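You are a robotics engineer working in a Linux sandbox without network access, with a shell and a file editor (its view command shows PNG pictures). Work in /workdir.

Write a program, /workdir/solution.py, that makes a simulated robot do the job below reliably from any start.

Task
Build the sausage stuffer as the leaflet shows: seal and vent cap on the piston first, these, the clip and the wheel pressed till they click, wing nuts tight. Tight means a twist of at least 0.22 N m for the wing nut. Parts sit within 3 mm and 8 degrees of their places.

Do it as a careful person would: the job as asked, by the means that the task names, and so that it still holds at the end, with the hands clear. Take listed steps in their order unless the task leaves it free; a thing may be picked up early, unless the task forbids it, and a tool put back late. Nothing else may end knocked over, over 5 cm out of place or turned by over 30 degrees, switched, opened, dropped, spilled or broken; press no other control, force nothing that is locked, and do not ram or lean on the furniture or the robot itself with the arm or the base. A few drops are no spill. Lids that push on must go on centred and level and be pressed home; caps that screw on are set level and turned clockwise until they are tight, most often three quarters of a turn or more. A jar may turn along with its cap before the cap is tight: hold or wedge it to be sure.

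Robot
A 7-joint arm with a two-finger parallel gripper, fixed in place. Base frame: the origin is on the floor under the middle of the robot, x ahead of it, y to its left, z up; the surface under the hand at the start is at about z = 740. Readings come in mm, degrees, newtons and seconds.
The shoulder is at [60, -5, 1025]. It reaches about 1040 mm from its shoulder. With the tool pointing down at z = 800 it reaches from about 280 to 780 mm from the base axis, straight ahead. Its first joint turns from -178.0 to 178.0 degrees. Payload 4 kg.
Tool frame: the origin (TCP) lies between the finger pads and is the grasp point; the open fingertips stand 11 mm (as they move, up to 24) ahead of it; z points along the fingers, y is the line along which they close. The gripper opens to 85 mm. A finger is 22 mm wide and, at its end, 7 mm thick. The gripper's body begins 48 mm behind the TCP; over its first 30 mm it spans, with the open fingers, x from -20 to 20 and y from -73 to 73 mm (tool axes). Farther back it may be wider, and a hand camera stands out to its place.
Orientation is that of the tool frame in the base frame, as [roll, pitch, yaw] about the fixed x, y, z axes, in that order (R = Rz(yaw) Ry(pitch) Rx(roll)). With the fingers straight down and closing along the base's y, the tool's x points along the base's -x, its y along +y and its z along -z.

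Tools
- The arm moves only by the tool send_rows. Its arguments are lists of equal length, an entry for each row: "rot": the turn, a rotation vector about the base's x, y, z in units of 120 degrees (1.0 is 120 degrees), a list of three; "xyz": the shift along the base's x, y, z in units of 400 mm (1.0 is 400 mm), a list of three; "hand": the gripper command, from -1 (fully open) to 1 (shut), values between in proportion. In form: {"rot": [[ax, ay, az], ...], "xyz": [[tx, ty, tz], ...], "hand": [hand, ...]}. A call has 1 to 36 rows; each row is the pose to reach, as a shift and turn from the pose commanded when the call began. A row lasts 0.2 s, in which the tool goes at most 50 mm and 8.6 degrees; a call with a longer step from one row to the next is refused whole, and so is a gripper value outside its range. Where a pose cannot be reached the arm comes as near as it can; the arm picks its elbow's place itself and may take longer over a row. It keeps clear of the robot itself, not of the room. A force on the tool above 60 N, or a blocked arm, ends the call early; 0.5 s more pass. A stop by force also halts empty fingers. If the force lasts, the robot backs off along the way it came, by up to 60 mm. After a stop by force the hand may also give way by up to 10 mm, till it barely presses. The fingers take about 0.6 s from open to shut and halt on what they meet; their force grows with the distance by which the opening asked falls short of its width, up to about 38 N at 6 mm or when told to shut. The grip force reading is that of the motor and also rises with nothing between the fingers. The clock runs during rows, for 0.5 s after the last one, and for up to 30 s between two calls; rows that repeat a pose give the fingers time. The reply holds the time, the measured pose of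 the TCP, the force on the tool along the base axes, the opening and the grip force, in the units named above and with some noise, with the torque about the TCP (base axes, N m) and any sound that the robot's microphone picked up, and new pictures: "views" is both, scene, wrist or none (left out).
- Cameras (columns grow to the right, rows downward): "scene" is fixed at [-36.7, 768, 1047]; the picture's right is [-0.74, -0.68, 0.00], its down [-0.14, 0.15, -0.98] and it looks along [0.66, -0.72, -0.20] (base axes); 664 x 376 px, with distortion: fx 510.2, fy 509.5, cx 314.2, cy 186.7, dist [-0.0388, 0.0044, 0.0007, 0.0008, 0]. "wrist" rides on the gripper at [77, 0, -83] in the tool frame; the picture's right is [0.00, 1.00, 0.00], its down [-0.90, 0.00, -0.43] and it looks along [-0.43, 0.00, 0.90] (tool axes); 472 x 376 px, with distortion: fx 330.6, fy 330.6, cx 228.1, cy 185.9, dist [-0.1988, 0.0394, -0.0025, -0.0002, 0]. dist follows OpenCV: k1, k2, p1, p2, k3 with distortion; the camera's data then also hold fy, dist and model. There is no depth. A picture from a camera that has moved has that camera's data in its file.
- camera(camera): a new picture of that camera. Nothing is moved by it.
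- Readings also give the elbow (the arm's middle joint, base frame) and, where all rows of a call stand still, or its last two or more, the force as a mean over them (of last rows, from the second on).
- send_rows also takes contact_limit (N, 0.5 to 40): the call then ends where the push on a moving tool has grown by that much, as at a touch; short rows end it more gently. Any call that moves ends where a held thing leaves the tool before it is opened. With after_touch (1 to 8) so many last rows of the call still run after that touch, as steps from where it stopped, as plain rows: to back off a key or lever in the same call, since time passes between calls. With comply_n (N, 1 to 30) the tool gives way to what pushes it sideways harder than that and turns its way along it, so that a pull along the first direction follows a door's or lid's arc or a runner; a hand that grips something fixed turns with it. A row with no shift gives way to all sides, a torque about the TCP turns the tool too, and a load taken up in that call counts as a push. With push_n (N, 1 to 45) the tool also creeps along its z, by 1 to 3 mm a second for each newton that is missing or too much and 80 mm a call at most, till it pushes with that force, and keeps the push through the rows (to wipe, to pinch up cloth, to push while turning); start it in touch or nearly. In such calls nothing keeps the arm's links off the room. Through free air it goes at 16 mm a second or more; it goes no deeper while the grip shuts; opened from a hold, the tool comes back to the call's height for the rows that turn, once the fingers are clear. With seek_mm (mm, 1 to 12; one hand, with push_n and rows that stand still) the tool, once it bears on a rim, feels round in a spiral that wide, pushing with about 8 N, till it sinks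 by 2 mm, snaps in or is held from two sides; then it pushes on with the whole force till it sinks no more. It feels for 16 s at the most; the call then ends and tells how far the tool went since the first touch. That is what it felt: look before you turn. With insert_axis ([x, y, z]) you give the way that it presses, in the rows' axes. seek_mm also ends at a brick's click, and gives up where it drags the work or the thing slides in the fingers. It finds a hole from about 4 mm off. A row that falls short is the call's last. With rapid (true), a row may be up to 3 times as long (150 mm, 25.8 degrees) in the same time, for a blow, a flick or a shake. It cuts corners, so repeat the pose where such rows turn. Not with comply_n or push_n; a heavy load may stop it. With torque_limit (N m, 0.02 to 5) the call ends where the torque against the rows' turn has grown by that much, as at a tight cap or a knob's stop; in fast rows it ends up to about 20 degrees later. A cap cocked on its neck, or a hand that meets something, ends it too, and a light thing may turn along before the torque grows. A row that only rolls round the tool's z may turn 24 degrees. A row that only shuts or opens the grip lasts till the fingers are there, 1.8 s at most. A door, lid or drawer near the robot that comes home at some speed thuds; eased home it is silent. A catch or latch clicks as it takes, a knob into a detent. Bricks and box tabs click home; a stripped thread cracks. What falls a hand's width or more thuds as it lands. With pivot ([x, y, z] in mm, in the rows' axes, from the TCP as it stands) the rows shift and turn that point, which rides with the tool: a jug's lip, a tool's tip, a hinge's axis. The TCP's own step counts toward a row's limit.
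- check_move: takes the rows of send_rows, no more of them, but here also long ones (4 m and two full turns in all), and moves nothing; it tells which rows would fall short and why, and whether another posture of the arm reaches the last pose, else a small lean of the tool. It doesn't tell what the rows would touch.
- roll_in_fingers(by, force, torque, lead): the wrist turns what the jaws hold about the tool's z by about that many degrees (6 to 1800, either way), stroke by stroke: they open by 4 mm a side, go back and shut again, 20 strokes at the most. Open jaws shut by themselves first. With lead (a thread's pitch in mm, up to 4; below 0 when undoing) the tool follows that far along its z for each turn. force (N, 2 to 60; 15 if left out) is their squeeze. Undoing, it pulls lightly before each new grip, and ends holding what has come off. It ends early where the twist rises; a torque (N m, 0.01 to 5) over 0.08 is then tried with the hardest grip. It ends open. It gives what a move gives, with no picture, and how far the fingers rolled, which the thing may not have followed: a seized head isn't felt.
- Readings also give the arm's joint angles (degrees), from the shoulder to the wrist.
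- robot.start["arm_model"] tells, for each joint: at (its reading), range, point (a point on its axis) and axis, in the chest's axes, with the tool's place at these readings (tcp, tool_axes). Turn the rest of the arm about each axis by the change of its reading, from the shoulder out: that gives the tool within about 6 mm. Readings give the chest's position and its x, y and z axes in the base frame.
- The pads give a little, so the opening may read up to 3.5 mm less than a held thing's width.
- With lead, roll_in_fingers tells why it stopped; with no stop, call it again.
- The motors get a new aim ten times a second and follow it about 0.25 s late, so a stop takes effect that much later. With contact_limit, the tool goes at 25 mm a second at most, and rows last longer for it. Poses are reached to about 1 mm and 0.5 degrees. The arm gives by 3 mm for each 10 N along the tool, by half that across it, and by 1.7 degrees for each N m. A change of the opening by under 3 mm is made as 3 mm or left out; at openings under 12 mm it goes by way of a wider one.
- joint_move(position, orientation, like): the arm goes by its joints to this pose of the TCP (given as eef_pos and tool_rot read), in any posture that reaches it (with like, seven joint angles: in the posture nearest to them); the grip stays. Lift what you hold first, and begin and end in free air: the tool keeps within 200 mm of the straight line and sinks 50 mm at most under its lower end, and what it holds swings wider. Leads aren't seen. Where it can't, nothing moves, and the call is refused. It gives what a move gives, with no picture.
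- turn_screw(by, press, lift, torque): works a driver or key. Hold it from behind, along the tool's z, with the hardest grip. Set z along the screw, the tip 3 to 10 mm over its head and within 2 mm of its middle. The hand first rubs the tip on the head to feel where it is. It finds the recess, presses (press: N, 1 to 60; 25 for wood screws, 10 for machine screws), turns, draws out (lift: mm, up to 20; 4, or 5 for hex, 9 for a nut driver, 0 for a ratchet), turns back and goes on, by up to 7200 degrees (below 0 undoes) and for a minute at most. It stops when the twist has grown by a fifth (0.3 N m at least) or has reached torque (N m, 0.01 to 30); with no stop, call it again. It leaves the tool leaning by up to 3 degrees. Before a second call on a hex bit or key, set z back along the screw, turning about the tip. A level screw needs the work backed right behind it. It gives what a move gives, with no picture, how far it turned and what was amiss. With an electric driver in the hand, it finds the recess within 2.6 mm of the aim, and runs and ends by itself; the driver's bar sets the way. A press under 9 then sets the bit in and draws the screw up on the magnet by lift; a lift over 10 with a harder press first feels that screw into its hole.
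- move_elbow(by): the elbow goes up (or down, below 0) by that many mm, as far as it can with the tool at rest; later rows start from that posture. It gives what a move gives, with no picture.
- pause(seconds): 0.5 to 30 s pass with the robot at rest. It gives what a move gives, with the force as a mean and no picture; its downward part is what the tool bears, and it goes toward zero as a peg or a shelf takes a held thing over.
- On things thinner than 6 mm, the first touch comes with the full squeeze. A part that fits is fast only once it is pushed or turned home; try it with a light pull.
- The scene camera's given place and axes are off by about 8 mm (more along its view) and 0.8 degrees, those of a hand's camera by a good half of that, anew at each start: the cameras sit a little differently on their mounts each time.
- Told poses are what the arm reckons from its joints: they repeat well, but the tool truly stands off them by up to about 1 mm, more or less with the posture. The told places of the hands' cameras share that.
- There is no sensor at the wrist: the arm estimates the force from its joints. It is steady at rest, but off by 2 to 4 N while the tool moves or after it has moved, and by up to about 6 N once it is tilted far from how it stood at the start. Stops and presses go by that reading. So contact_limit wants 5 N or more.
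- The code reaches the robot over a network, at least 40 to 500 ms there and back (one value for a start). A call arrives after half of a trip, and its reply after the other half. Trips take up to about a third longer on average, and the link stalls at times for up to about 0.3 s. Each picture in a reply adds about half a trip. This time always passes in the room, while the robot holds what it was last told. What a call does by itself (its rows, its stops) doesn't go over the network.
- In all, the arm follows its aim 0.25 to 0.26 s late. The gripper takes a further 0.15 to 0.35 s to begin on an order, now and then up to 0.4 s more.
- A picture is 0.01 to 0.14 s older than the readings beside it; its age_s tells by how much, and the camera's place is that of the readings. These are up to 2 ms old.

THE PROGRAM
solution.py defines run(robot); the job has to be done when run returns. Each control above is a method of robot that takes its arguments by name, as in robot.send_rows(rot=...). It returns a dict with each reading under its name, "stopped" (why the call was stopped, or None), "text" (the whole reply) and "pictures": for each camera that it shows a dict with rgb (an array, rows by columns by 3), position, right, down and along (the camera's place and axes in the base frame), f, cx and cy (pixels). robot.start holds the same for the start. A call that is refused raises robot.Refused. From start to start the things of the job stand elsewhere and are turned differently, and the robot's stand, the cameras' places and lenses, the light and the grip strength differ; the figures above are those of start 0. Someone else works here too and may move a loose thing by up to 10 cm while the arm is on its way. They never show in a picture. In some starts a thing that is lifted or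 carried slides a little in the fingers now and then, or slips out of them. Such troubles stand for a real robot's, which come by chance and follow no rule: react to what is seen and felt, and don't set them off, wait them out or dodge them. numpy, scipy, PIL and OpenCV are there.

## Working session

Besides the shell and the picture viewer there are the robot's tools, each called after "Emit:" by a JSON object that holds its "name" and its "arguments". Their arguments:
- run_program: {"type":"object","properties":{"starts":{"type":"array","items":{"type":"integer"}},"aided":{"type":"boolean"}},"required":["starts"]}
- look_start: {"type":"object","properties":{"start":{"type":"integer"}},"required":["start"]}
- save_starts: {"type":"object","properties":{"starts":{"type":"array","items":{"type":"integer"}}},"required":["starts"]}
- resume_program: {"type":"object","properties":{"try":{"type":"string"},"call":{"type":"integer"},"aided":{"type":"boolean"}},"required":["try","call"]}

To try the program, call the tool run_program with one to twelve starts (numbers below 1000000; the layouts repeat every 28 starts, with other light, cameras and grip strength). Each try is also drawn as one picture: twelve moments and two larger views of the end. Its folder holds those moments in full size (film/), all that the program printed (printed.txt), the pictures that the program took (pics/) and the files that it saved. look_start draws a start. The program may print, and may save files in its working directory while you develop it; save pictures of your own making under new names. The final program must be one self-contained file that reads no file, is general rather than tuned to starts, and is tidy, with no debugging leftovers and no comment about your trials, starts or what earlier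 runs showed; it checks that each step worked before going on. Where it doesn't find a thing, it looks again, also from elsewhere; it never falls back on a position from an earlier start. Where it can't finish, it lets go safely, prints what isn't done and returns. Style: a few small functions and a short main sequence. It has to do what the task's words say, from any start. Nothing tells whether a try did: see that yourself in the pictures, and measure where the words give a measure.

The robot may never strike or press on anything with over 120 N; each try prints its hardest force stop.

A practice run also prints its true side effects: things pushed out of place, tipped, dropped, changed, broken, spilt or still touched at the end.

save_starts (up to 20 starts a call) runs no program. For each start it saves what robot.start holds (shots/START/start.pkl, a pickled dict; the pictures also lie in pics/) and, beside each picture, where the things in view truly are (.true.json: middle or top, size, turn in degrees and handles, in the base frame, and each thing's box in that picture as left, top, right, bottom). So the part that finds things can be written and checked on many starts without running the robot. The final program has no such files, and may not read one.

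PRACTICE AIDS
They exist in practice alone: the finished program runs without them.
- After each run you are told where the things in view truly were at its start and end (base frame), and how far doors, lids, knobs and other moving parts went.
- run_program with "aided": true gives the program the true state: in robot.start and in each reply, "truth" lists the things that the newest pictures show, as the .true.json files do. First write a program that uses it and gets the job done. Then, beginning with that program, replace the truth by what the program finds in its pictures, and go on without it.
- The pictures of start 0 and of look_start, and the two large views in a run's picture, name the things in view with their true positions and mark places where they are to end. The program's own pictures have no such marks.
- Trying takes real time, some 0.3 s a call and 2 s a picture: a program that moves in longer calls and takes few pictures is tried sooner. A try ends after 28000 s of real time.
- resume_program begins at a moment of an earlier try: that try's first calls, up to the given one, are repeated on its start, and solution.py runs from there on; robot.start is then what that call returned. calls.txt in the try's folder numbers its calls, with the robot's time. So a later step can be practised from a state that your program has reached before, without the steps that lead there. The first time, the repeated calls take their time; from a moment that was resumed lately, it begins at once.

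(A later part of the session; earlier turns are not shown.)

```bash
cd /workdir; ls; wc -l src/*.py dev/*.py; cat build.sh; cat src/a_geometry.py src/b_robot.py
```

```text
__pycache__
build.sh
dev
embed.sh
old
pics
runs
shots
solution.py
src
start0
tmp
   148 src/a_geometry.py
   175 src/b_robot.py
   124 src/c_parts.py
   147 src/d_vision.py
    61 src/e_search.py
    88 src/f_plan.py
   114 src/g_scene.py
   209 src/h_fitter.py
   111 dev/base.py
     1 dev/blob.py
    24 dev/cam.py
    31 dev/col.py
    45 dev/dbg.py
    64 dev/dims.py
    39 dev/dims2.py
    14 dev/dims3.py
    10 dev/e1.py
    13 dev/e2.py
    26 dev/e3.py
    32 dev/e4.py
    22 dev/feas.py
    18 dev/lay.py
   559 dev/lib.py
    15 dev/m.py
    12 dev/mont.py
    15 dev/o.py
    17 dev/ring.py
     9 dev/s1.py
    31 dev/s2.py
     7 dev/truths.py
    10 dev/v.py
    83 dev/vis.py
   119 dev/x1.py
    26 dev/x2.py
  2419 total
#!/bin/sh
# build.sh [addon]: solution.py from the sections, with a development add-on if given
cd /workdir; cat src/*.py dev/dbg.py > dev/lib.py
if [ -n "$1" ]; then cat dev/lib.py "$@" > solution.py; else cat src/*.py > solution.py; fi
python3 -m py_compile solution.py
"""Builds the sausage stuffer: finds each part with the hand camera, carries it to its seat and checks it."""
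from dataclasses import dataclass, field
from functools import cache, cached_property, partial
from itertools import islice, product

import cv2
import numpy as np
from numpy.linalg import inv, norm
from scipy.spatial.transform import Rotation


class Trouble(Exception):
    """A step did not work out."""


# ---------------------------------------------------------------- poses (4 x 4; mm and degrees)

def frame(at=(0, 0, 0), rpy=(0, 0, 0)):
    pose = np.eye(4)
    pose[:3, :3], pose[:3, 3] = Rotation.from_euler('xyz', rpy, degrees=True).as_matrix(), at
    return pose


def twist(step):
    """The pose of a shift (first three numbers) and a rotation vector (last three)."""
    pose = np.eye(4)
    pose[:3, :3], pose[:3, 3] = Rotation.from_rotvec(step[3:], degrees=True).as_matrix(), step[:3]
    return pose


def change(old, new):
    """The shift and rotation vector, in base axes, that lead from one pose to another."""
    turn = Rotation.from_matrix(new[:3, :3] @ old[:3, :3].T).as_rotvec(degrees=True)
    return np.r_[new[:3, 3] - old[:3, 3], turn]


def moved(pose, step):
    """The pose shifted, and turned about its own origin, in base axes."""
    new = twist(step) @ pose
    new[:3, 3] = pose[:3, 3] + step[:3]
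    return new


def put(pose, points):
    return np.asarray(points) @ pose[:3, :3].T + pose[:3, 3]


def up(pose, height):
    return frame((0, 0, height)) @ pose


def spin(angle):
    return frame(rpy=(0, 0, angle))


def hand(yaw, tilt):
    """The fingers point down, tilted toward the heading yaw; the camera is on that side."""
    return frame(rpy=(180, -tilt, yaw))


def heading(x, y, *_):
    return np.degrees(np.arctan2(y, x))


def grid(*axes):
    return np.stack(np.meshgrid(*axes, indexing='ij'), -1)


# ---------------------------------------------------------------- shapes

def lathe(profile, at=(0, 0), sides=24, arc=(0, 360)):
    a = np.radians(np.linspace(*arc, sides + 1))
    return np.array([np.c_[at[0] + r * np.cos(a), at[1] + r * np.sin(a), 0 * a + z] for r, z in profile])


def tube(inner, outer, z0, z1, **more):
    return lathe([(inner, z0), (outer, z0), (outer, z1), (inner, z1), (inner, z0)], **more)


def prism(corners, z0, z1):
    rim = np.array([*corners, corners[0]], float)
    hub = 0 * rim + rim[:-1].mean(0)
    return np.array([np.c_[xy, 0 * xy[:, 0] + z] for xy, z in ((hub, z0), (rim, z0), (rim, z1), (hub, z1))])


def box(x0, x1, y0, y1, z0, z1, r=0):
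    (x0, x1), (y0, y1) = sorted((x0, x1)), sorted((y0, y1))
    centres = (x1 - r, y1 - r), (x0 + r, y1 - r), (x0 + r, y0 + r), (x1 - r, y0 + r)
    return prism([(x + r * np.cos(a), y + r * np.sin(a)) for k, (x, y) in enumerate(centres)
                  for a in (k + np.linspace(0, 1, 5 if r else 1)) * np.pi / 2], z0, z1)


def turned(solid, rpy, at=(0, 0, 0)):
    return put(frame(at, rpy), solid)


class Mesh:
    """Solids made of four-sided faces, which can tell their visible edges and what they hide."""

    def __init__(self, *solids, clear=False):
        self.solids, self.clear = solids, clear
        quads, edges, sides = [], [], []
        for solid in solids:
            q = np.stack([solid[:-1, :-1], solid[:-1, 1:], solid[1:, 1:], solid[1:, :-1]], 2)
            index = sum(map(len, quads)) + np.arange(q[..., 0, 0].size).reshape(q.shape[:2])
            quads.append(q.reshape(-1, 4, 3))
            edges += [q[:, :, :2].reshape(-1, 2, 3), q[:, :, ::3].reshape(-1, 2, 3)]
            sides += [np.c_[index.ravel(), np.roll(index, 1, axis).ravel()] for axis in (0, 1)]
        self.quads, self.edges, self.sides = np.vstack(quads), np.vstack(edges), np.vstack(sides)
        self.corners = self.quads.reshape(-1, 3)
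        self.bounds = grid(*zip(self.corners.min(0), self.corners.max(0))).reshape(-1, 3)
        normals = np.cross(self.quads[:, 2] - self.quads[:, 0], self.quads[:, 3] - self.quads[:, 1])
        self.normals = normals / norm(normals, axis=1, keepdims=True)
        self.lengths = norm(self.edges[:, 1] - self.edges[:, 0], axis=1)
        self.sharp = self.normals[self.sides].prod(1).sum(1) < 0.8

    @cache
    def surface(self, spacing):
        points = []
        for a, b, c, d in self.quads:
            spans = max(norm(b - a), norm(c - d)), max(norm(d - a), norm(c - b))
            s, t = grid(*(np.linspace(0, 1, int(span / spacing) + 2) for span in spans)).reshape(-1, 2, 1).swapaxes(0, 1)
            points.append((1 - t) * (a + s * (b - a)) + t * (d + s * (c - d)))
        return np.vstack(points)

    def facing(self, eye):
        return ((eye - self.quads[:, 0]) * self.normals).sum(1) > 0

    def outline(self, eye, spacing):
        """Points along the silhouette and the sharp edges that face the eye, and the edges' directions."""
        front = self.facing(eye)[self.sides]
        shown = np.flatnonzero((front[:, 0] != front[:, 1]) | self.sharp & (front.any(1) | self.clear))
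        ends = np.cumsum(self.lengths[shown])
        marks = np.arange(spacing / 2, ends[-1], spacing)
        which = np.searchsorted(ends, marks)
        a, b = self.edges[shown[which]].swapaxes(0, 1)
        along = (b - a) / norm(b - a, axis=1, keepdims=True)
        return b - along * (ends[which] - marks)[:, None], along

    def hides(self, eye, points):
        front = self.facing(eye) & (not self.clear)
        rays, normals, points = self.quads[front] - eye, self.normals[front], points - eye
        behind = points @ normals.T < (normals * rays[:, 0]).sum(1) - 0.4
        for k in range(4):
            behind &= points @ np.cross(rays[:, k], rays[:, k - 1]).T >= -1e-3
        return behind.any(1)


# ---------------------------------------------------------------- the robot

TABLE = 740
CRUISE = TABLE + 205                     # the hand and its load travel above this height
SHOULDER = np.array([60, 0, 1025])
UPPER_ARM, FOREARM, WRIST = 420.8, 314.4, 309.6
LENS, LENS_AXIS = np.array([77, 0, -83]), np.array([-0.43, 0, 0.903])
OPEN = 85


def fingertip(gap):
    """How far the fingertips stand ahead of the TCP at that opening."""
    return np.sqrt(57.15 ** 2 - (gap / 2 - 6.2) ** 2) - 33.15


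@cache
def gripper(gap, whole=True):
    """The hand in the tool frame; if not whole, only what the hand camera sees of it."""
    z, y = fingertip(gap), gap / 2
    outlines = [(11.3, [(y, z), (y, z - 38), (y + 7, z - 38), (y + 7, z)]),
                (11.3, [(y + 7, z - 1), (y + 7, z - 38), (y + 15, z - 34), (y + 13, z - 12)]),
                (14, [(y + 15, z - 33), (y + 4, z - 42), (y + 22, z - 58), (y + 32, z - 49)]),
                (20, [(y + 10, z - 37), (y + 1, z - 42), (8, -74), (19, -82), (y + 14, z - 47)]),
                (14, [(y + 32, z - 49), (y + 20, z - 52), (30, -90), (68, -92)])]
    fingers = [turned(prism(outline, -half, half), (90, 0, yaw)) for half, outline in outlines for yaw in (90, -90)]
    body = [box(-20, 20, -45, 45, -100, -50), box(-40, 40, -40, 40, -145, -100), box(-62, -28, -15, 15, -120, -82),
            box(35, 98, -16, 16, -125, -80), box(-46, 46, -46, 46, -355, -145), box(40, 80, -47, 47, -170, -135)]
    return Mesh(*fingers, *body * whole)


def wrist(pose):
    return put(pose, (0, 0, -WRIST)) - SHOULDER


def joints(pose):
    """The joint angles that reach the pose with the elbow up."""
    x, y, z = wrist(pose)
    span = np.clip(norm((x, y, z)), UPPER_ARM - FOREARM + 1, UPPER_ARM + FOREARM - 1)
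    bend = np.degrees(np.arccos((span ** 2 - UPPER_ARM ** 2 - FOREARM ** 2) / (2 * UPPER_ARM * FOREARM)))
    lift = np.degrees(np.arccos((span ** 2 + UPPER_ARM ** 2 - FOREARM ** 2) / (2 * span * UPPER_ARM)))
    swing, lean = heading(x, y), heading(z, np.hypot(x, y)) - lift
    rest = frame(rpy=(0, lean + bend, swing)).T @ pose
    side = np.copysign(1, rest[0, 2])
    twist5, twist7 = heading(*side * rest[:, 2]), heading(*side * rest[2, :2] * (-1, 1))
    return np.array([swing, lean, 0, bend, -twist5, side * heading(rest[2, 2], norm(rest[:2, 2])), 180 - twist7 % 360])


def posture(q):
    """The pose of the tool at these joint angles."""
    upper = frame(SHOULDER, (0, q[1], q[0])) @ frame((0, 0, UPPER_ARM), (0, 0, -q[2]))
    lower = frame(rpy=(0, q[3], 0)) @ frame((0, 0, FOREARM), (0, 0, -q[4]))
    return upper @ lower @ frame(rpy=(0, q[5], 0)) @ frame((0, 0, WRIST), (0, 0, 180 - q[6]))


def strain(pose):
    """How near the pose is to the arm's limits; 1 or more is out of reach."""
    q = joints(pose)
    return max(abs(q[3] - 81) / 59, abs(q[5]) / 110, abs(q[6]) / 160)


def cruising(pose, load=None):
    """The pose raised until the hand and its load (points in the tool frame) are above all parts."""
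    points = gripper(0).corners if load is None else np.vstack([gripper(0).corners, load])
    return up(pose, max(0, CRUISE - put(pose, points)[:, 2].min()))


def drawn_in(pose):
    """The pose drawn toward the robot as far as the arm's length demands."""
    x, y, z = wrist(pose)
    excess = max(0, 1 - np.sqrt(722 ** 2 - z ** 2) / np.hypot(x, y))
    return frame((-x * excess, -y * excess, 0)) @ pose


class Arm:
    """Moves the robot; all steps are reckoned from the measured pose."""

    def __init__(self, robot):
        self.robot, self.opening, self.clicks = robot, OPEN, 0
        self.load = None                 # the points of the held part, in the tool frame
        self.note(robot.start)

    def note(self, reply):
        """Takes in the robot's reply and tells why the call was stopped, if it was."""
        self.reply, self.pose, self.gap = reply, frame(reply['eef_pos'], reply['tool_rot']), reply['finger_gap']
        self.angles, self.force = np.array(reply['joint angles']), np.array(reply.get('mean force', reply['contact_force']))
        self.clicks += any(sound in reply.get('heard', '') for sound in ('snap', 'click'))
        if 'left the tool' not in (reply['stopped'] or ''):
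            return reply['stopped']
        if self.load is not None:
            self.load = None
            raise Trouble('it slipped out of the fingers')

    def call(self, control, **arguments):
        try:
            return self.note(getattr(self.robot, control)(**arguments))
        except self.robot.Refused as refusal:
            raise Trouble(f'the robot refused: {refusal}') from None

    def rows(self, steps, **options):
        steps = np.array(steps, float)
        return self.call('send_rows', xyz=(steps[:, :3] / 400).tolist(), rot=(steps[:, 3:] / 120).tolist(),
                         hand=[1 - 2 * self.opening / OPEN] * len(steps), **options)

    def shift(self, step, pace=40, sweep=6, **options):
        """Goes straight by that step, at most pace mm and sweep degrees a row; tells why it stopped early, if so."""
        count = int(max(norm(step[:3]) / pace, norm(step[3:]) / sweep)) + 1
        for done in range(0, count, 34):
            marks = np.arange(1, min(34, count - done) + 1)
            if self.rows(np.outer([*marks, marks[-1]], step) / count, **options):
                return self.reply['stopped']

    def move(self, pose, within=3, **options):
        for _ in range(3):
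            if self.shift(change(self.pose, pose), **options):
                raise Trouble('the hand met something')
            if norm(change(self.pose, pose)) < within:
                return
        if norm(change(self.pose, pose)) > 5:
            raise Trouble('a pose was out of reach')

    def hop(self, pose, like):
        angles = Rotation.from_matrix(pose[:3, :3]).as_euler('xyz', degrees=True)
        if self.call('joint_move', position=pose[:3, 3].tolist(), orientation=angles.tolist(), like=like.tolist()):
            raise Trouble('the arm met something')

    def rise(self):
        """Goes straight up until the hand and its load are above all parts."""
        top = drawn_in(cruising(self.pose, self.load))
        if top[2, 3] > self.pose[2, 3] + 2:
            self.move(top)

    def travel(self, pose):
        """Goes straight up, across by the joints, and straight down to the pose."""
        self.rise()
        end = drawn_in(cruising(pose, self.load))
        now, then = self.angles, joints(end)
        hops = int(np.max(np.abs(then - now) / (45, 35, 60, 45, 50, 40, 170))) + 1
        for q in np.linspace(now, then, hops + 1)[1:-1]:
            self.hop(drawn_in(cruising(posture(q), self.load)), q)
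        self.hop(end, then)
        self.move(pose)

    def grip(self, opening):
        opening = np.clip(opening, 0, OPEN)
        if opening != self.opening:
            self.opening = opening
            self.rows(np.zeros((3, 6)))

    def lower(self, depth):
        """Goes down slowly by that depth, or until it touches something."""
        self.shift((0, 0, -depth, 0, 0, 0), pace=2, contact_limit=6)

    def bear(self, force, free):
        """Pushes straight down with that force, or until something clicks; free is the reading in free air."""
        clicks = self.clicks
        for _ in range(14):
            excess = self.force - free - (0, 0, force)
            if self.clicks > clicks or abs(excess[2]) < 1.5:
                break
            step = np.clip(excess * (0.2, 0.2, 0.6), (-1, -1, -4), (1, 1, 6))
            self.rows([[*step, 0, 0, 0]] * 3)

    def turn(self, angle, sweep, **options):
        """Turns clockwise about the vertical, at most sweep degrees a row; tells why it stopped early, if so."""
        return self.shift((0, 0, 0, 0, 0, -angle), sweep=sweep, **options)

    def torque(self, readings):
        """The mean torque against clockwise turning, in N m."""
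        total = 0
        for _ in range(readings):
            self.call('pause', seconds=0.5)
            total += self.reply['ft_torque'][2]
        return total / readings
```

```bash
cd /workdir; cat src/c_parts.py src/d_vision.py
```

```text
# ---------------------------------------------------------------- the kit

@dataclass(eq=False)
class Grip:
    pose: np.ndarray                     # of the tool, in the part's frame
    width: float
    cost: float


def grips(width, spot, depth, yaws, tilts, rest=np.eye(4)):
    """Grips on a resting part whose pads reach down to the spot (turned by the yaw) and bear on depth mm above it."""
    pad = grid(np.arange(-11, 12), [0], fingertip(width) - np.arange(38)).reshape(-1, 3)
    found = []
    for yaw, tilt in product(yaws, tilts):
        points = put(hand(0, tilt), pad)
        low = points[:, 2].min()
        x, y, _ = points[points[:, 2] < low + depth].mean(0)
        pose = inv(rest) @ spin(yaw) @ frame(np.subtract(spot, (x, y, low))) @ hand(0, tilt)
        found.append(Grip(pose, width, abs(tilt - tilts[0]) / 40))
    return found


@dataclass(eq=False)
class Part:
    name: str
    mesh: Mesh
    colour: tuple
    grips: list                          # grips that can seat it
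    spares: list = ()                    # further grips, good for moving it on the table
    tamps: list = ()                     # for a part that clicks: ways to press on it with the fingertips
    rest: np.ndarray = field(default_factory=frame)      # its pose when it lies at the table's origin
    mark: Mesh = None                    # the detail that tells which way it faces, if its outline does not
    turns: int = 1                       # how many times a full turn brings it back onto itself
    host: 'Part' = None
    seat: np.ndarray = None              # its place in the host's frame
    hovers: tuple = ()                   # the heights above its seat at which it is lined up
    jam: float = 0                       # if it stops higher above its seat than this, it has not gone in
    short: float = 0                     # how far above its seat the fingers have to let go of it
    push: float = 0                      # the force with which the grip presses it home


# Colours are ranges of redness, blueness and brightness, as logarithms relative to the table's.
GREEN = (-0.08, 0.08), (-0.09, 0.08), (-1.3, 0.6)
RED = (0.25, 3), (-0.2, 0.5), (-3, 0.6)
ORANGE = (0.35, 1.2), (-1.5, -0.2), (-1.3, 0.5)
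BLUE = (-1, 0.05), (0.25, 1.2), (-1.5, 0.5)
WHITE = (0.07, 0.27), (0.03, 0.25), (0, 1.5)
BLACK = (0.04, 0.3), (0.04, 0.3), (-2.5, -0.25)
STEEL = (0.06, 0.27), (0.04, 0.27), (-1.5, 1.5)
GLASS = (0.04, 0.17), (0.04, 0.17), (-0.7, 0.3)

ROUND = range(0, 360, 15)
LEANING = 0, 20, 40
CAP_REST, NOZZLE_REST = frame((8, 0, 6.3), (0, -90, 0)), frame((0, 0, 15.7), (8, 0, 0))
WING = (7, 2), (13.4, 5.1), (17.9, 14.8), (16.4, 18.9), (10.9, 18.5), (7, 10.7)
STUB = tube(0, 2.8, 19.1, 27, at=(19.4, 0))[:4]
OUTLET = turned(tube(7, 10.7, 39, 49.7), (90, 0, 0), (0, 0, 18))

STAND = Part(
    'stand', Mesh(box(-84.1, 84.1, -69.7, 51.1, 2.3, 13.1, 13), tube(40, 44.2, 13.1, 23, sides=40, arc=(-71, 251)),
                  box(-10.1, 10.1, -69.7, -56.2, 13.1, 22.3),
                  *(solid for s in (1, -1) for solid in (
                      box(s * 16.8, s * 21.9, -63.5, -47.6, 13.1, 49.3), box(s * 12.8, s * 16.8, -50.3, -47.6, 13.1, 44.3),
                      box(s * 10.4, s * 16.8, -63.5, -56.2, 13.1, 44.3),
                      lathe([(0, 13.1), (7, 13.1), (7, 141.6), (3.8, 141.6), (3.8, 169), (0, 169)], (s * 62, 0))))),
    RED, grips(44, (-55.5, 0, 22), 26, [90], (25, 35, 15, 45)))
PISTON = Part(
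    'piston', Mesh(lathe([(0, 0), (35.3, 0), (35.3, 8.4), (27.9, 8.4), (27.9, 19.1), (0, 19.1)], sides=48), STUB,
                   lathe([(0, 19.1), (5.8, 19.1), (5.8, 152.3), (4.1, 152.3), (4.1, 164), (0, 164)])),
    WHITE, grips(11.6, (0, 0, 124), 28, ROUND, (15, 0, 30, 45)), mark=Mesh(STUB),
    host=STAND, seat=frame((0, 0, 19)), hovers=(122,), jam=12, push=15)
SEAL = Part(
    'seal', Mesh(tube(29.9, 35.3, 0, 9.5, sides=48)),
    ORANGE, [grip for y in (32.5, -32.5) for grip in grips(5.4, (0, y, 3), 6.5, ROUND, [50])],
    spares=grips(5.4, (0, 32.5, 2), 7.5, ROUND, LEANING), tamps=grips(61, (0, 0, 9.5), 1, ROUND, (56, 62)), turns=24,
    host=PISTON, seat=frame((0, 0, 9)), hovers=(170, 25), jam=14, short=8.5)
CAP = Part(
    'vent cap', Mesh(lathe([(0, 10), (3.2, 10), (3.2, 0), (6.3, 0), (6.3, 15), (5.3, 16), (0, 16)])),
    BLUE, grips(12.6, (-4, 0, 1.2), 8, [0], [55], CAP_REST) + grips(12.6, (4.5, 0, 1.2), 8, [180], [-42], CAP_REST),
    spares=grips(12.6, (0, 0, 1.5), 9, (0, 180), LEANING, CAP_REST) + grips(16, (0, 0, 1.5), 9, (90, 270), LEANING, CAP_REST),
    tamps=grips(0, (0, 0, 16), 1, ROUND, (50, 56)), rest=CAP_REST, mark=Mesh(lathe([(0, 0), (3.2, 0), (3.2, 0.1)])), turns=24,
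    host=PISTON, seat=frame((19.4, 0, 20)), hovers=(24, 13), jam=5.8, short=4)
BARREL = Part(
    'barrel', Mesh(lathe([(0, 0), (38.8, 0), (38.8, 115), (35.8, 115), (35.8, 5), (0, 5)], sides=48), OUTLET, clear=True),
    GLASS, grips(78, (0, 0, 87), 28, ROUND, (0, 15, 30, 45)), mark=Mesh(OUTLET),
    host=STAND, seat=frame((0, 0, 14)), hovers=(50,), jam=6, push=8)
NOZZLE = Part(
    'nozzle', Mesh(turned(box(-15.7, 15.7, -15.5, 15.5, -1.9, 1.9), (90, 0, 0)),
                   turned(lathe([(0, 1.9), (9.6, 1.9), (6.7, 70), (0, 70)]), (90, 0, 0))),
    WHITE, grips(17.6, (-29, 0, 3), 14, [90], (25, 35, 45), NOZZLE_REST),
    spares=grips(17.6, (-29, 0, 3), 14, [90], (10, -10), NOZZLE_REST) + grips(17.6, (29, 0, 3), 14, [270], LEANING, NOZZLE_REST),
    rest=NOZZLE_REST, host=STAND, seat=frame((0, -53.3, 31.5)), hovers=(46,), jam=8, push=8)
CLIP = Part(
    'clip', Mesh(box(-25.5, 25.5, -7.8, 7.8, 12, 16.2), *(box(s * 23, s * 25.5, -7.8, 7.8, 0, 12) for s in (1, -1))),
    BLACK, grips(51.5, (0, 0, 2), 14, (90, 270), (35, 45)),
    spares=grips(15.6, (0, 0, 3), 13, (0, 180), LEANING) + grips(51.5, (0, 0, 2), 14, (90, 270), (0, 15)),
    tamps=grips(0, (0, 0, 16.2), 1, (90, 270), (35, 45)), turns=2,
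    host=STAND, seat=frame((0, -55.5, 39)), hovers=(25,), jam=6.5, push=33)
CROSSHEAD = Part(
    'crosshead', Mesh(box(-76, 76, -13.8, 13.8, 0, 14, 9), tube(7.2, 12.9, 14, 22),
                      *(tube(4.5, 4.51, 14, 14.01, at=(x, 0), sides=16) for x in (62, -62))),
    RED, grips(27.6, (0, 0, 3), 11, (0, 180), (0, 15, 30)), spares=grips(27.6, (0, 0, 3), 11, (0, 180), [45]), turns=2,
    host=STAND, seat=frame((0, 0, 142)), hovers=(52,), jam=7, push=8)
NUTS = [Part(
    'wing nut', Mesh(lathe([(4, 0), (7.7, 0), (7.2, 10.7), (4, 10.7), (4, 0)]),
                     *(turned(prism(WING, -1.6, 1.6), (90, 0, yaw)) for yaw in (0, 180))),
    STEEL, grips(15.2, (0, 0, 2), 9, (0, 180), [0]),
    spares=grips(15.2, (0, 0, 2), 9, (0, 180), (20, 40)) + grips(35.8, (0, 0, 4), 14, (90, 270), LEANING), turns=24,
    host=STAND, seat=frame((x, 0, 156)), hovers=(26,), jam=10.5, push=4) for x in (62, -62)]
WHEEL = Part(
    'wheel', Mesh(tube(0, 12, 0, 13.5)[:4], lathe([(0, 13.5), (29, 13.5), (29, 22.5), (0, 25)], sides=12)),
    BLACK, grips(56, (0, 0, 10), 12, range(15, 360, 30), (0, 15, 30)), spares=grips(56, (0, 0, 10), 12, range(15, 360, 30), [45]),
    tamps=grips(0, (0, 0, 25), 1, ROUND, (0, 15, 30)), turns=12,
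    host=STAND, seat=frame((0, 0, 171)), hovers=(24,), jam=6.5, push=28)
KIT = [STAND, SEAL, CAP, BARREL, NOZZLE, CLIP, PISTON, CROSSHEAD, *NUTS, WHEEL]


@cache
def joined(part, fitted):
    """The part's mesh with those of the fitted parts that sit on it."""
    riders = [put(rider.seat, solid) for rider in fitted if rider.host is part for solid in joined(rider, fitted).solids]
    return Mesh(*part.mesh.solids, *riders) if riders else part.mesh


# ---------------------------------------------------------------- pictures

class Shot:
    """A picture of the hand camera. Things in it are pairs of a mesh and a pose."""

    def __init__(self, picture, tool, gap):
        self.picture, self.tool, self.fingers = picture, tool, (gripper(round(gap), False), tool)
        self.image = cv2.GaussianBlur(picture['rgb'].astype(np.float32), (0, 0), 0.7)
        self.camera = np.eye(4)
        self.camera[:3] = np.transpose([picture[key] for key in ('right', 'down', 'along', 'position')])

    def pixels(self, points, pose=np.eye(4)):
        """Where points, given in a frame with that pose, lie in the picture."""
        points = put(inv(self.camera) @ pose, points)
        x, y = np.moveaxis(np.clip(points[..., :2] / np.maximum(points[..., 2:], 1), -1.2, 1.2), -1, 0)
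        p, (k1, k2, p1, p2, _) = self.picture, self.picture['dist']
        r = x * x + y * y
        gain = 1 + k1 * r + k2 * r * r
        return np.stack([p['cx'] + p['f'] * (x * gain + 2 * p1 * x * y + p2 * (r + 2 * x * x)),
                         p['cy'] + p['fy'] * (y * gain + p1 * (r + 2 * y * y) + 2 * p2 * x * y)], -1)

    def shows(self, pixels):
        return ((pixels > 3) & (pixels < np.array(self.image.shape[1::-1]) - 4)).all(-1)

    def cover(self, things, margin=2):
        """The mask of the pixels that the things cover."""
        mask = np.zeros(self.image.shape[:2], np.uint8)
        for mesh, pose in things:
            for quad in self.pixels(mesh.quads, pose).round().astype(np.int32):
                cv2.fillConvexPoly(mask, quad, 1)
        return cv2.dilate(mask, np.ones((2 * margin + 1,) * 2)) > 0

    def coloured(self, colour, table):
        """The mask of the pixels that have this colour."""
        r, g, b = np.moveaxis(np.log((cv2.GaussianBlur(self.image, (0, 0), 0.7) + 6) / (table + 6)), -1, 0)
        return np.all([(low < tone) & (tone < high) for tone, (low, high) in zip((r - g, b - g, g), colour)], 0)

    def edges(self, mesh, pose, others):
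        """The mesh's visible edge points, their pixels and the edges' normals in the picture."""
        eye = put(inv(pose), self.camera[:3, 3])
        scale = norm(eye) / self.picture['f']
        points, along = mesh.outline(eye, 3 * scale)
        pixels = self.pixels(points, pose)
        along = self.pixels(points + along * scale, pose) - pixels
        seen = self.shows(pixels) & (norm(along, axis=1) > 0.3)
        for blind, at in (self.fingers, (mesh, pose), *others):
            seen[seen] = ~blind.hides(put(inv(at), self.camera[:3, 3]), put(inv(at) @ pose, points[seen]))
        return points[seen], pixels[seen], along[seen, ::-1] * (1, -1) / norm(along[seen], axis=1, keepdims=True)

    @cached_property
    def grain(self):
        """For each pixel, the doubled angle of its gradient as a vector, whose length nears 1 on an edge."""
        y, x = np.gradient(self.image, axis=(0, 1)) / np.sqrt(self.image.mean(2, keepdims=True) + 20)
        xx, xy, yy = (cv2.GaussianBlur(term.sum(2), (0, 0), 0.6) for term in (x * x, x * y, y * y))
        return np.dstack([xx - yy, 2 * xy]) * (~self.cover([self.fingers]) / (xx + yy + 0.15))[..., None]

    def rate(self, pixels, normals):
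        """How clearly an edge with that normal lies at each pixel (up to 1)."""
        x, y = normals.T
        return (sample(self.grain, pixels) * np.c_[x * x - y * y, 2 * x * y]).sum(-1)

    def seek(self, pixels, normals, reach):
        """How far along each normal the likeliest edge lies, and how strong it is."""
        marks = np.arange(-reach - 1, reach + 1.1, 0.5)
        lines = pixels[:, None] + marks[:, None] * normals[:, None]
        shade = np.mean([sample(self.image, lines + normals[:, None, ::-1] * (side, -side), cv2.INTER_CUBIC)
                         for side in (-1.2, 0, 1.2)], 0)
        slope = norm(shade[:, 2:] - shade[:, :-2], axis=2) / np.sqrt(shade[:, 1:-1].mean(2).clip(0) + 20)
        a, b, c, marks = slope[:, :-2], slope[:, 1:-1], slope[:, 2:], marks[2:-2]
        merit = np.where((b >= a) & (b > c), np.sqrt(b) * np.exp(-(marks / reach) ** 2), 0)
        best = np.arange(len(pixels)), merit.argmax(1)
        a, b, c = a[best], b[best], c[best]
        return marks[best[1]] + (a - c) / np.minimum(a - 2 * b + c, -1e-6) / 4, np.where(merit[best] > 0, b, 0)


def sample(image, pixels, kind=cv2.INTER_LINEAR):
    """The image's values at a table of pixels; zero outside it."""
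    return cv2.remap(image.astype(np.float32), pixels.astype(np.float32), None, kind)


def scan(mesh, pose, shots, others, shifts):
    """Which of the shifts puts most of the mesh's edges on those of the pictures."""
    merit = -norm(shifts, axis=1) / 10
    for shot in shots:
        points, _, normals = shot.edges(mesh, pose, others)
        if len(points):
            merit += shot.rate(shot.pixels(put(pose, points) + shifts[:, None]), normals).sum(1)
    return merit.argmax()


def fit(mesh, shots, others, place, spread, start, reaches):
    """Finds the numbers x, each about zero within its spread, at which the mesh's edges at the pose place(x, shot)
    lie on those of the pictures. Also tells what share of its edges were found there."""
    x = np.divide(start, np.maximum(spread, 1e-6))
    for reach in reaches:
        rows = [np.zeros((0, len(x) + 2))]
        for shot in shots:
            points, pixels, normals = shot.edges(mesh, place(x * spread, shot), others)
            if len(points):
                nudged = (place((x + dx) * spread, shot) for dx in np.eye(len(x)) / 100)
                slopes = [100 * ((shot.pixels(points, pose) - pixels) * normals).sum(1) for pose in nudged]
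                rows.append(np.column_stack([*slopes, *shot.seek(pixels, normals, reach)]))
        *slopes, offsets, strengths = np.vstack(rows).T
        slopes, trust, step = np.array(slopes), np.minimum(strengths / 0.6, 1) ** 2, 0 * x
        for k in range(6):
            weights = trust / (1 + ((offsets - step @ slopes) / (reach / (3 + k) + 0.15)) ** 2) / 4
            step = np.linalg.solve(slopes * weights @ slopes.T + np.eye(len(x)), slopes * weights @ offsets - x)
        x += step
    return x * spread, (trust * np.exp(-(offsets - step @ slopes) ** 2)).sum() / (len(trust) + 10)


SLIDING = 20, 20, 0, 0, 0, 20            # how far a part can be off on the table: along x, y, z and about them
SLIPPING = 2.5, 0.3, 2.5, 1, 4, 1        # the same in the fingers, in the tool's axes
FINE = 4, 3, 2, 2


def align(mesh, pose, shots, others, spread=SLIDING, axes=None):
    """The pose near the given one that the pictures show, and how well they show it (0 to 1)."""
    axes = frame(pose[:3, 3]) if axes is None else axes

    def place(x, shot=None):
        return axes @ twist(x) @ inv(axes) @ pose
    shifts = grid(*(np.arange(-8, 9) if s > 2 else [0] for s in spread[:3])).reshape(-1, 3)
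    shift = shifts[scan(mesh, pose, shots, others, shifts @ axes[:3, :3].T)]
    x, match = fit(mesh, shots, others, place, spread, (*shift, 0, 0, 0), FINE)
    return place(x), match


def calibrate(pose, shots):
    """The stand's pose, and the error in the camera's told place, from views of the stand."""
    def place(x, shot):
        return shot.camera @ inv(twist(x[6:])) @ inv(shot.camera) @ moved(pose, x[:6])
    x, match = fit(STAND.mesh, shots, [], place, SLIDING + (8, 8, 8, 1, 1, 1), np.zeros(12), (14, 12, 10, 8, 6) + FINE)
    return moved(pose, x[:6]), twist(x[6:]), match


def orient(part, pose, shots, others):
    """The pose turned about the vertical so that the part's mark lies where the pictures show it."""
    middle = put(pose, (0, 0, 8)) * (1, 1, 0)

    def merit(pose):
        seen = [(shot, *shot.edges(part.mark, pose, [(part.mesh, pose), *others])[1:]) for shot in shots]
        return sum((shot.rate(pixels[None], normals) - 0.25).sum() for shot, pixels, normals in seen if len(pixels))
    angles = range(0, 360, 180 if part is CAP else 3)
    return max((frame(middle) @ spin(angle) @ frame(-middle) @ pose for angle in angles), key=merit)
```

```bash
cd /workdir; cat src/e_search.py src/f_plan.py src/g_scene.py
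```

```text
# ---------------------------------------------------------------- searching the table

CORNER, CELLS = np.array([150, -500]), (900, 1400)           # of the table's maps, whose cells are 1 mm wide


def plane(height, middle=None, radius=0):
    """Points 2 mm apart at that height above the table: all over it, or around a middle."""
    low, high = (CORNER, CORNER + CELLS) if middle is None else (middle[:2] - radius, middle[:2] + radius)
    return grid(np.arange(low[0], high[0], 2), np.arange(low[1], high[1], 2), [TABLE + height])[:, :, 0]


def table_colour(shots):
    """The commonest colour ahead of the robot."""
    ahead = plane(0, np.array([590, 200]), 200)[::3, ::3]
    colours = np.vstack([sample(shot.image, shot.pixels(ahead))[shot.shows(shot.pixels(ahead))] for shot in shots])
    tints = np.log(colours[:, ::2] + 6) - np.log(colours[:, 1:2] + 6)
    counts, *marks = np.histogram2d(*tints.T, bins=[np.arange(-1, 1, 0.04)] * 2)
    peak = [mark[k] + 0.02 for mark, k in zip(marks, np.unravel_index(counts.argmax(), counts.shape))]
    return np.median(colours[norm(tints - peak, axis=1) < 0.06], axis=0)


def spot(part, shots, others, table, middle=None, radius=0):
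    """The likeliest poses of the part, with how well its colour fills its outline and the table's surrounds it."""
    body = put(part.rest, part.mesh.surface(1.5))
    body = body[body[:, 2] < 26]
    centre = (body.min(0) + body.max(0)) / 2
    points, sums = plane(centre[2], middle, radius), 0
    for shot in shots:
        masks = shot.coloured(part.colour, table), shot.coloured(GREEN, table), np.ones(shot.image.shape[:2])
        sums += sample(np.dstack(masks) * ~shot.cover([shot.fingers, *others])[..., None], shot.pixels(points))
    own, green, _ = np.moveaxis((2 * sums - sums[..., 2:]) / (sums[..., 2:] + 0.1), -1, 0)
    yaws, merits = range(0, 360, 10), []
    for yaw in yaws:
        half = int(norm(body - centre, axis=1).max() / 2) + 8
        inside = np.zeros((2 * half + 1,) * 2, np.float32)
        inside[tuple((put(spin(yaw), body - centre)[:, :2] / 2 + half).round().astype(int).T)] = 1
        halo = cv2.dilate(inside, np.ones((13, 13))) - cv2.dilate(inside, np.ones((5, 5)))
        merits.append(cv2.filter2D(own, -1, inside / inside.sum()) + cv2.filter2D(green, -1, halo / halo.sum()))
    merit, turn = np.max(merits, 0) / 2, np.argmax(merits, 0)
    for _ in range(3):
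        cell = np.unravel_index(merit.argmax(), merit.shape)
        for yaw in yaws[turn[cell]], yaws[turn[cell] - 18]:
            yield frame(points[cell], (0, 0, yaw)) @ frame(-centre) @ part.rest, merit[cell]
        merit[norm(points - points[cell], axis=2) < 25] = -1


def chart(shots, things, table):
    """A height map of what else stands on the table: each spot is as high as no picture sees past it."""
    bare = [cv2.morphologyEx(np.uint8(shot.coloured(GREEN, table) & ~shot.cover([shot.fingers]) | shot.cover(things, 4)),
                             cv2.MORPH_OPEN, np.ones((3, 3))) for shot in shots]
    levels = 4, 25, 50, 90, 140, 200, 270
    free = [np.any([sample(mask, shot.pixels(plane(level))) > 0.5 for mask, shot in zip(bare, shots)], 0) for level in levels[:-1]]
    outlines, _ = cv2.findContours(cv2.erode(np.uint8(free[0]), np.ones((5, 5))), cv2.RETR_EXTERNAL, cv2.CHAIN_APPROX_SIMPLE)
    taken = cv2.fillConvexPoly(np.zeros(free[0].shape, np.uint8), cv2.convexHull(max(outlines, key=cv2.contourArea)), 1)
    heights = TABLE - 1 + np.float32(taken)
    for seen, level in zip(free, levels[1:]):
        taken = cv2.morphologyEx(taken & ~seen, cv2.MORPH_OPEN, np.ones((4, 4)))
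        heights[taken > 0] = TABLE + level
    return heights.repeat(2, 0).repeat(2, 1)


# ---------------------------------------------------------------- room to move

BLOCKED = 100                            # the cost of each loose part that is in the way
SLACK = 16                               # how much wider than a part the fingers come down on it


def cells(points):
    return tuple(np.clip((points[:, :2] - CORNER).round().astype(int), 0, np.subtract(CELLS, 1)).T)


class Room:
    """Height maps of the table with things on it, one with a tight margin and one with a wide one."""

    def __init__(self, clutter, things, movable):
        heights, owners = clutter.copy(), np.uint8(clutter > TABLE) * 255
        for part, (mesh, pose) in things.items():
            points = put(pose, mesh.surface(1.5))
            np.maximum.at(heights, cells(points), np.float32(points[:, 2]))
            owners[cells(points)] = KIT.index(part) if part in movable else 255
        margin = cv2.getStructuringElement(cv2.MORPH_ELLIPSE, (7, 7))
        self.tight, self.owners = cv2.dilate(heights, margin), cv2.dilate(owners, margin)
        self.wide, self.known = cv2.dilate(heights, np.ones((25, 25))), {}

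    def hits(self, points):
        """The movable parts that lie at or above the points; None stands for anything else."""
        owners = self.owners[cells(points)][points[:, 2] < self.tight[cells(points)]]
        return [KIT[k] if 0 < k < len(KIT) else None for k in np.unique(owners)]

    def cost(self, pose, opening, load=None):
        """How awkward it is to bring the hand straight down to the pose; infinite if it cannot be done."""
        key = opening, (pose.round(2) + 0).tobytes()
            self.known[key] = np.inf
            if (worst := strain(pose)) < 1 and (worst := max(worst, strain(cruising(pose, load)))) < 1:
                points = reach_of(pose, opening)
                if None not in (hits := self.hits(points)):
                    near = (points[:, 2] < self.wide[cells(points)] + 8).sum()
                    self.known[key] = worst ** 6 + np.sqrt(near) / 30 + BLOCKED * len(hits)

    def gripping(self, part, pose, grips, slack=SLACK):
        """The cost of each grip on the part at that pose."""
        return np.array([grip.cost + self.cost(pose @ grip.pose, grip.width + slack, put(inv(grip.pose), part.mesh.bounds))
                         for grip in grips])

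    def seating(self, part, host):
        """The cost of each way round (rows) and grip (columns) of seating the part on its host at that pose."""
        return np.array([self.gripping(part, up(host, part.short) @ seat, part.grips, 10) for seat in seats(part)])

    def spots(self, part, shunned):
        """Free places for the part, the best first, away from the shunned point."""
        points = plane(0)[::8, ::8].reshape(-1, 3)
        clearance = cv2.distanceTransform(np.uint8(self.tight == TABLE), cv2.DIST_L2, 5)[cells(points)]
        slack = np.minimum(clearance, norm(points - shunned, axis=1) - 110)
        slack -= norm(put(part.rest, part.mesh.corners)[:, :2], axis=1).max()
        merit = np.minimum(slack, 45) - abs(norm((points - SHOULDER)[:, :2], axis=1) - 530) / 5
        merit[slack < 8] = -np.inf
        while np.isfinite(merit.max()):
            yield (point := points[merit.argmax()])
            merit[norm(points - point, axis=1) < 45] = -np.inf


def reach_of(pose, opening):
    """Points all over the hand at that pose."""
    return put(pose, gripper(round(min(opening, OPEN))).surface(6))


def seats(part):
    return [part.seat @ spin(360 * k / part.turns) for k in range(part.turns)]


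def viewpoint(room, target, distance, yaw, tilt):
    """A pose from which the hand camera faces the target, as near to the wish as there is room for."""
    wishes = product((0, 30, -30, 60, -60, 120, -120), (0, 15, -15, 30, -30, 45, 60), (0, 40, 90))
    for turn, lean, back in sorted(wishes, key=lambda wish: norm(np.divide(wish, (30, 15, 50)))):
        pose = frame(target) @ hand(heading(*target - SHOULDER) + yaw + turn, tilt + lean) @ frame(-LENS - LENS_AXIS * (distance + back))
        if room.cost(up(pose, -15), OPEN) < 1 and strain(pose) < 1:
            return pose
    raise Trouble('there is no room to look')


def within_reach(stand):
    """The stand's pose, drawn toward the robot until the hand can work straight down on it."""
    offsets = (put(stand, [(0, 0, 0), (62, 0, 0), (-62, 0, 0)]) - SHOULDER) * (1, 1, 0)
    excess = (norm(offsets, axis=1) - (635, 665, 665)).max()
    return frame(-offsets[0] / norm(offsets[0]) * (excess + 5)) @ stand if excess > 0 else stand


# ---------------------------------------------------------------- keeping track of the parts

FAN = [(460, -15), (460, 10), (460, 35), (460, 58), (700, 50), (700, 33), (700, 16), (700, -1), (700, -18)]
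STAND_VIEWS = [(290, 90, 20), (290, 0, 0), (250, 0, 55), (250, -60, 45), (290, -90, 20)]
SEEN = 0.22                              # the least match at which a part counts as seen


class Scene:
    """What the hand camera has shown of the table."""

    def __init__(self, arm):
        self.arm, self.mount, self.table = arm, np.eye(4), None
        self.clutter = np.full(CELLS, TABLE, np.float32)
        self.poses, self.fitted = {}, ()                     # of the loose parts; the parts that sit on their hosts

    def mesh(self, part):
        return joined(part, self.fitted)

    def things(self, *left_out):
        return {part: (self.mesh(part), pose) for part, pose in self.poses.items() if part not in left_out}

    def room(self, *left_out, fixed=()):
        return Room(self.clutter, self.things(*left_out), set(KIT) - {STAND, *fixed})

    def shoot(self):
        self.arm.call('camera', camera='wrist')
        shot = Shot(self.arm.reply['pictures']['wrist'], self.arm.pose, self.arm.gap)
        shot.camera = shot.camera @ self.mount
        return shot

    def look(self, target, distance, yaw, tilt):
        self.arm.rise()
        self.arm.grip(OPEN)
        self.arm.travel(viewpoint(self.room(), target, distance, yaw, tilt))
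        return self.shoot()

    def sweep(self, offset):
        """Pictures from high above, all over the table."""
        self.arm.rise()
        self.arm.grip(OPEN)
        shots = []
        for radius, angle in FAN:
            below = frame((*SHOULDER[:2], TABLE), (0, 0, angle + offset)) @ frame((radius, 0, 0))
            self.arm.travel(below @ hand(0, 25) @ frame(-LENS - LENS_AXIS * 430))
            shots.append(self.shoot())
        return shots

    def adjust(self, shots):
        """Corrects the camera's place, in these and all later pictures, by what they show of the stand."""
        self.poses[STAND], error, match = calibrate(self.poses[STAND], shots)
        if match < 0.4:
            raise Trouble('the stand is not seen clearly')
        self.mount = self.mount @ error
        for shot in shots:
            shot.camera = shot.camera @ error

    def begin(self, attempt):
        """Finds the stand, sets the camera right by it, and finds the other parts."""
        shots = self.sweep(4 * attempt)
        self.table, self.poses = table_colour(shots), {}
        self.poses[STAND] = max((calibrate(pose, shots) for pose, _ in islice(spot(STAND, shots, [], self.table), 2)),
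                                key=lambda found: found[2])[0]
        self.adjust(shots)
        self.survey(shots)
        self.adjust(shots + [self.look(put(self.poses[STAND], (0, -10, 60)), *view) for view in STAND_VIEWS])

    def survey(self, shots):
        """Finds the loose parts anew, and what else is on the table."""
        self.poses = {STAND: self.poses[STAND]}
        for part in KIT:
            if part not in self.fitted:
                self.locate(part, shots, self.poses[STAND][:3, 3], 520)
        self.clutter = chart(shots, self.things().values(), self.table)

    def locate(self, part, shots, middle, radius):
        """Searches the pictures for the part, around the middle; tells whether it is there."""
        others, found = self.things(part).values(), []
        for pose, fill in spot(part, shots, others, self.table, middle, radius):
            if fill > 0.15:
                pose, match = align(self.mesh(part), pose, shots, others)
                found += [(fill + match, pose)] * bool(match > SEEN)
        if found:
            self.poses[part] = max(found, key=lambda entry: entry[0])[1]
        return bool(found)

    def refine(self, part, shots, spread=SLIDING):
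        pose, match = align(self.mesh(part), self.poses[part], shots, self.things(part).values(), spread)
        if match < SEEN:
            raise Trouble(f'the {part.name} is not where it was')
        self.poses[part] = pose

    def glimpse(self, part):
        """A close picture of the part, if it is still at or near its last known place."""
        for distance in (230, 400) * (part in self.poses):
            middle = put(self.poses[part], part.mesh.corners.mean(0))
            shot = self.look(middle, distance, 0, 30)
            if self.locate(part, [shot], middle, 130):
                return shot

    def find(self, part):
        """Takes a close look at the part, searching the table for it if need be."""
        if not (shot := self.glimpse(part)):
            self.survey(self.sweep(np.random.uniform(-8, 8)))
            if not (shot := self.glimpse(part)):
                raise Trouble(f'the {part.name} is nowhere to be seen')
        if part.mark:
            middle = put(self.poses[part], (0, 0, 8))
            yaw = (heading(*self.poses[part][:, 2]) - heading(*middle - SHOULDER) + 90) % 180 - 90 if part is CAP else 0
            shots = [shot] + [self.look(middle, 180 if part is CAP else 250, yaw, tilt) for tilt in (-10, 60)]
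            self.refine(part, shots)
            self.poses[part] = orient(part, self.poses[part], shots, self.things(part).values())
            self.refine(part, shots, (2, 2, 0, 0, 0, 2))
```

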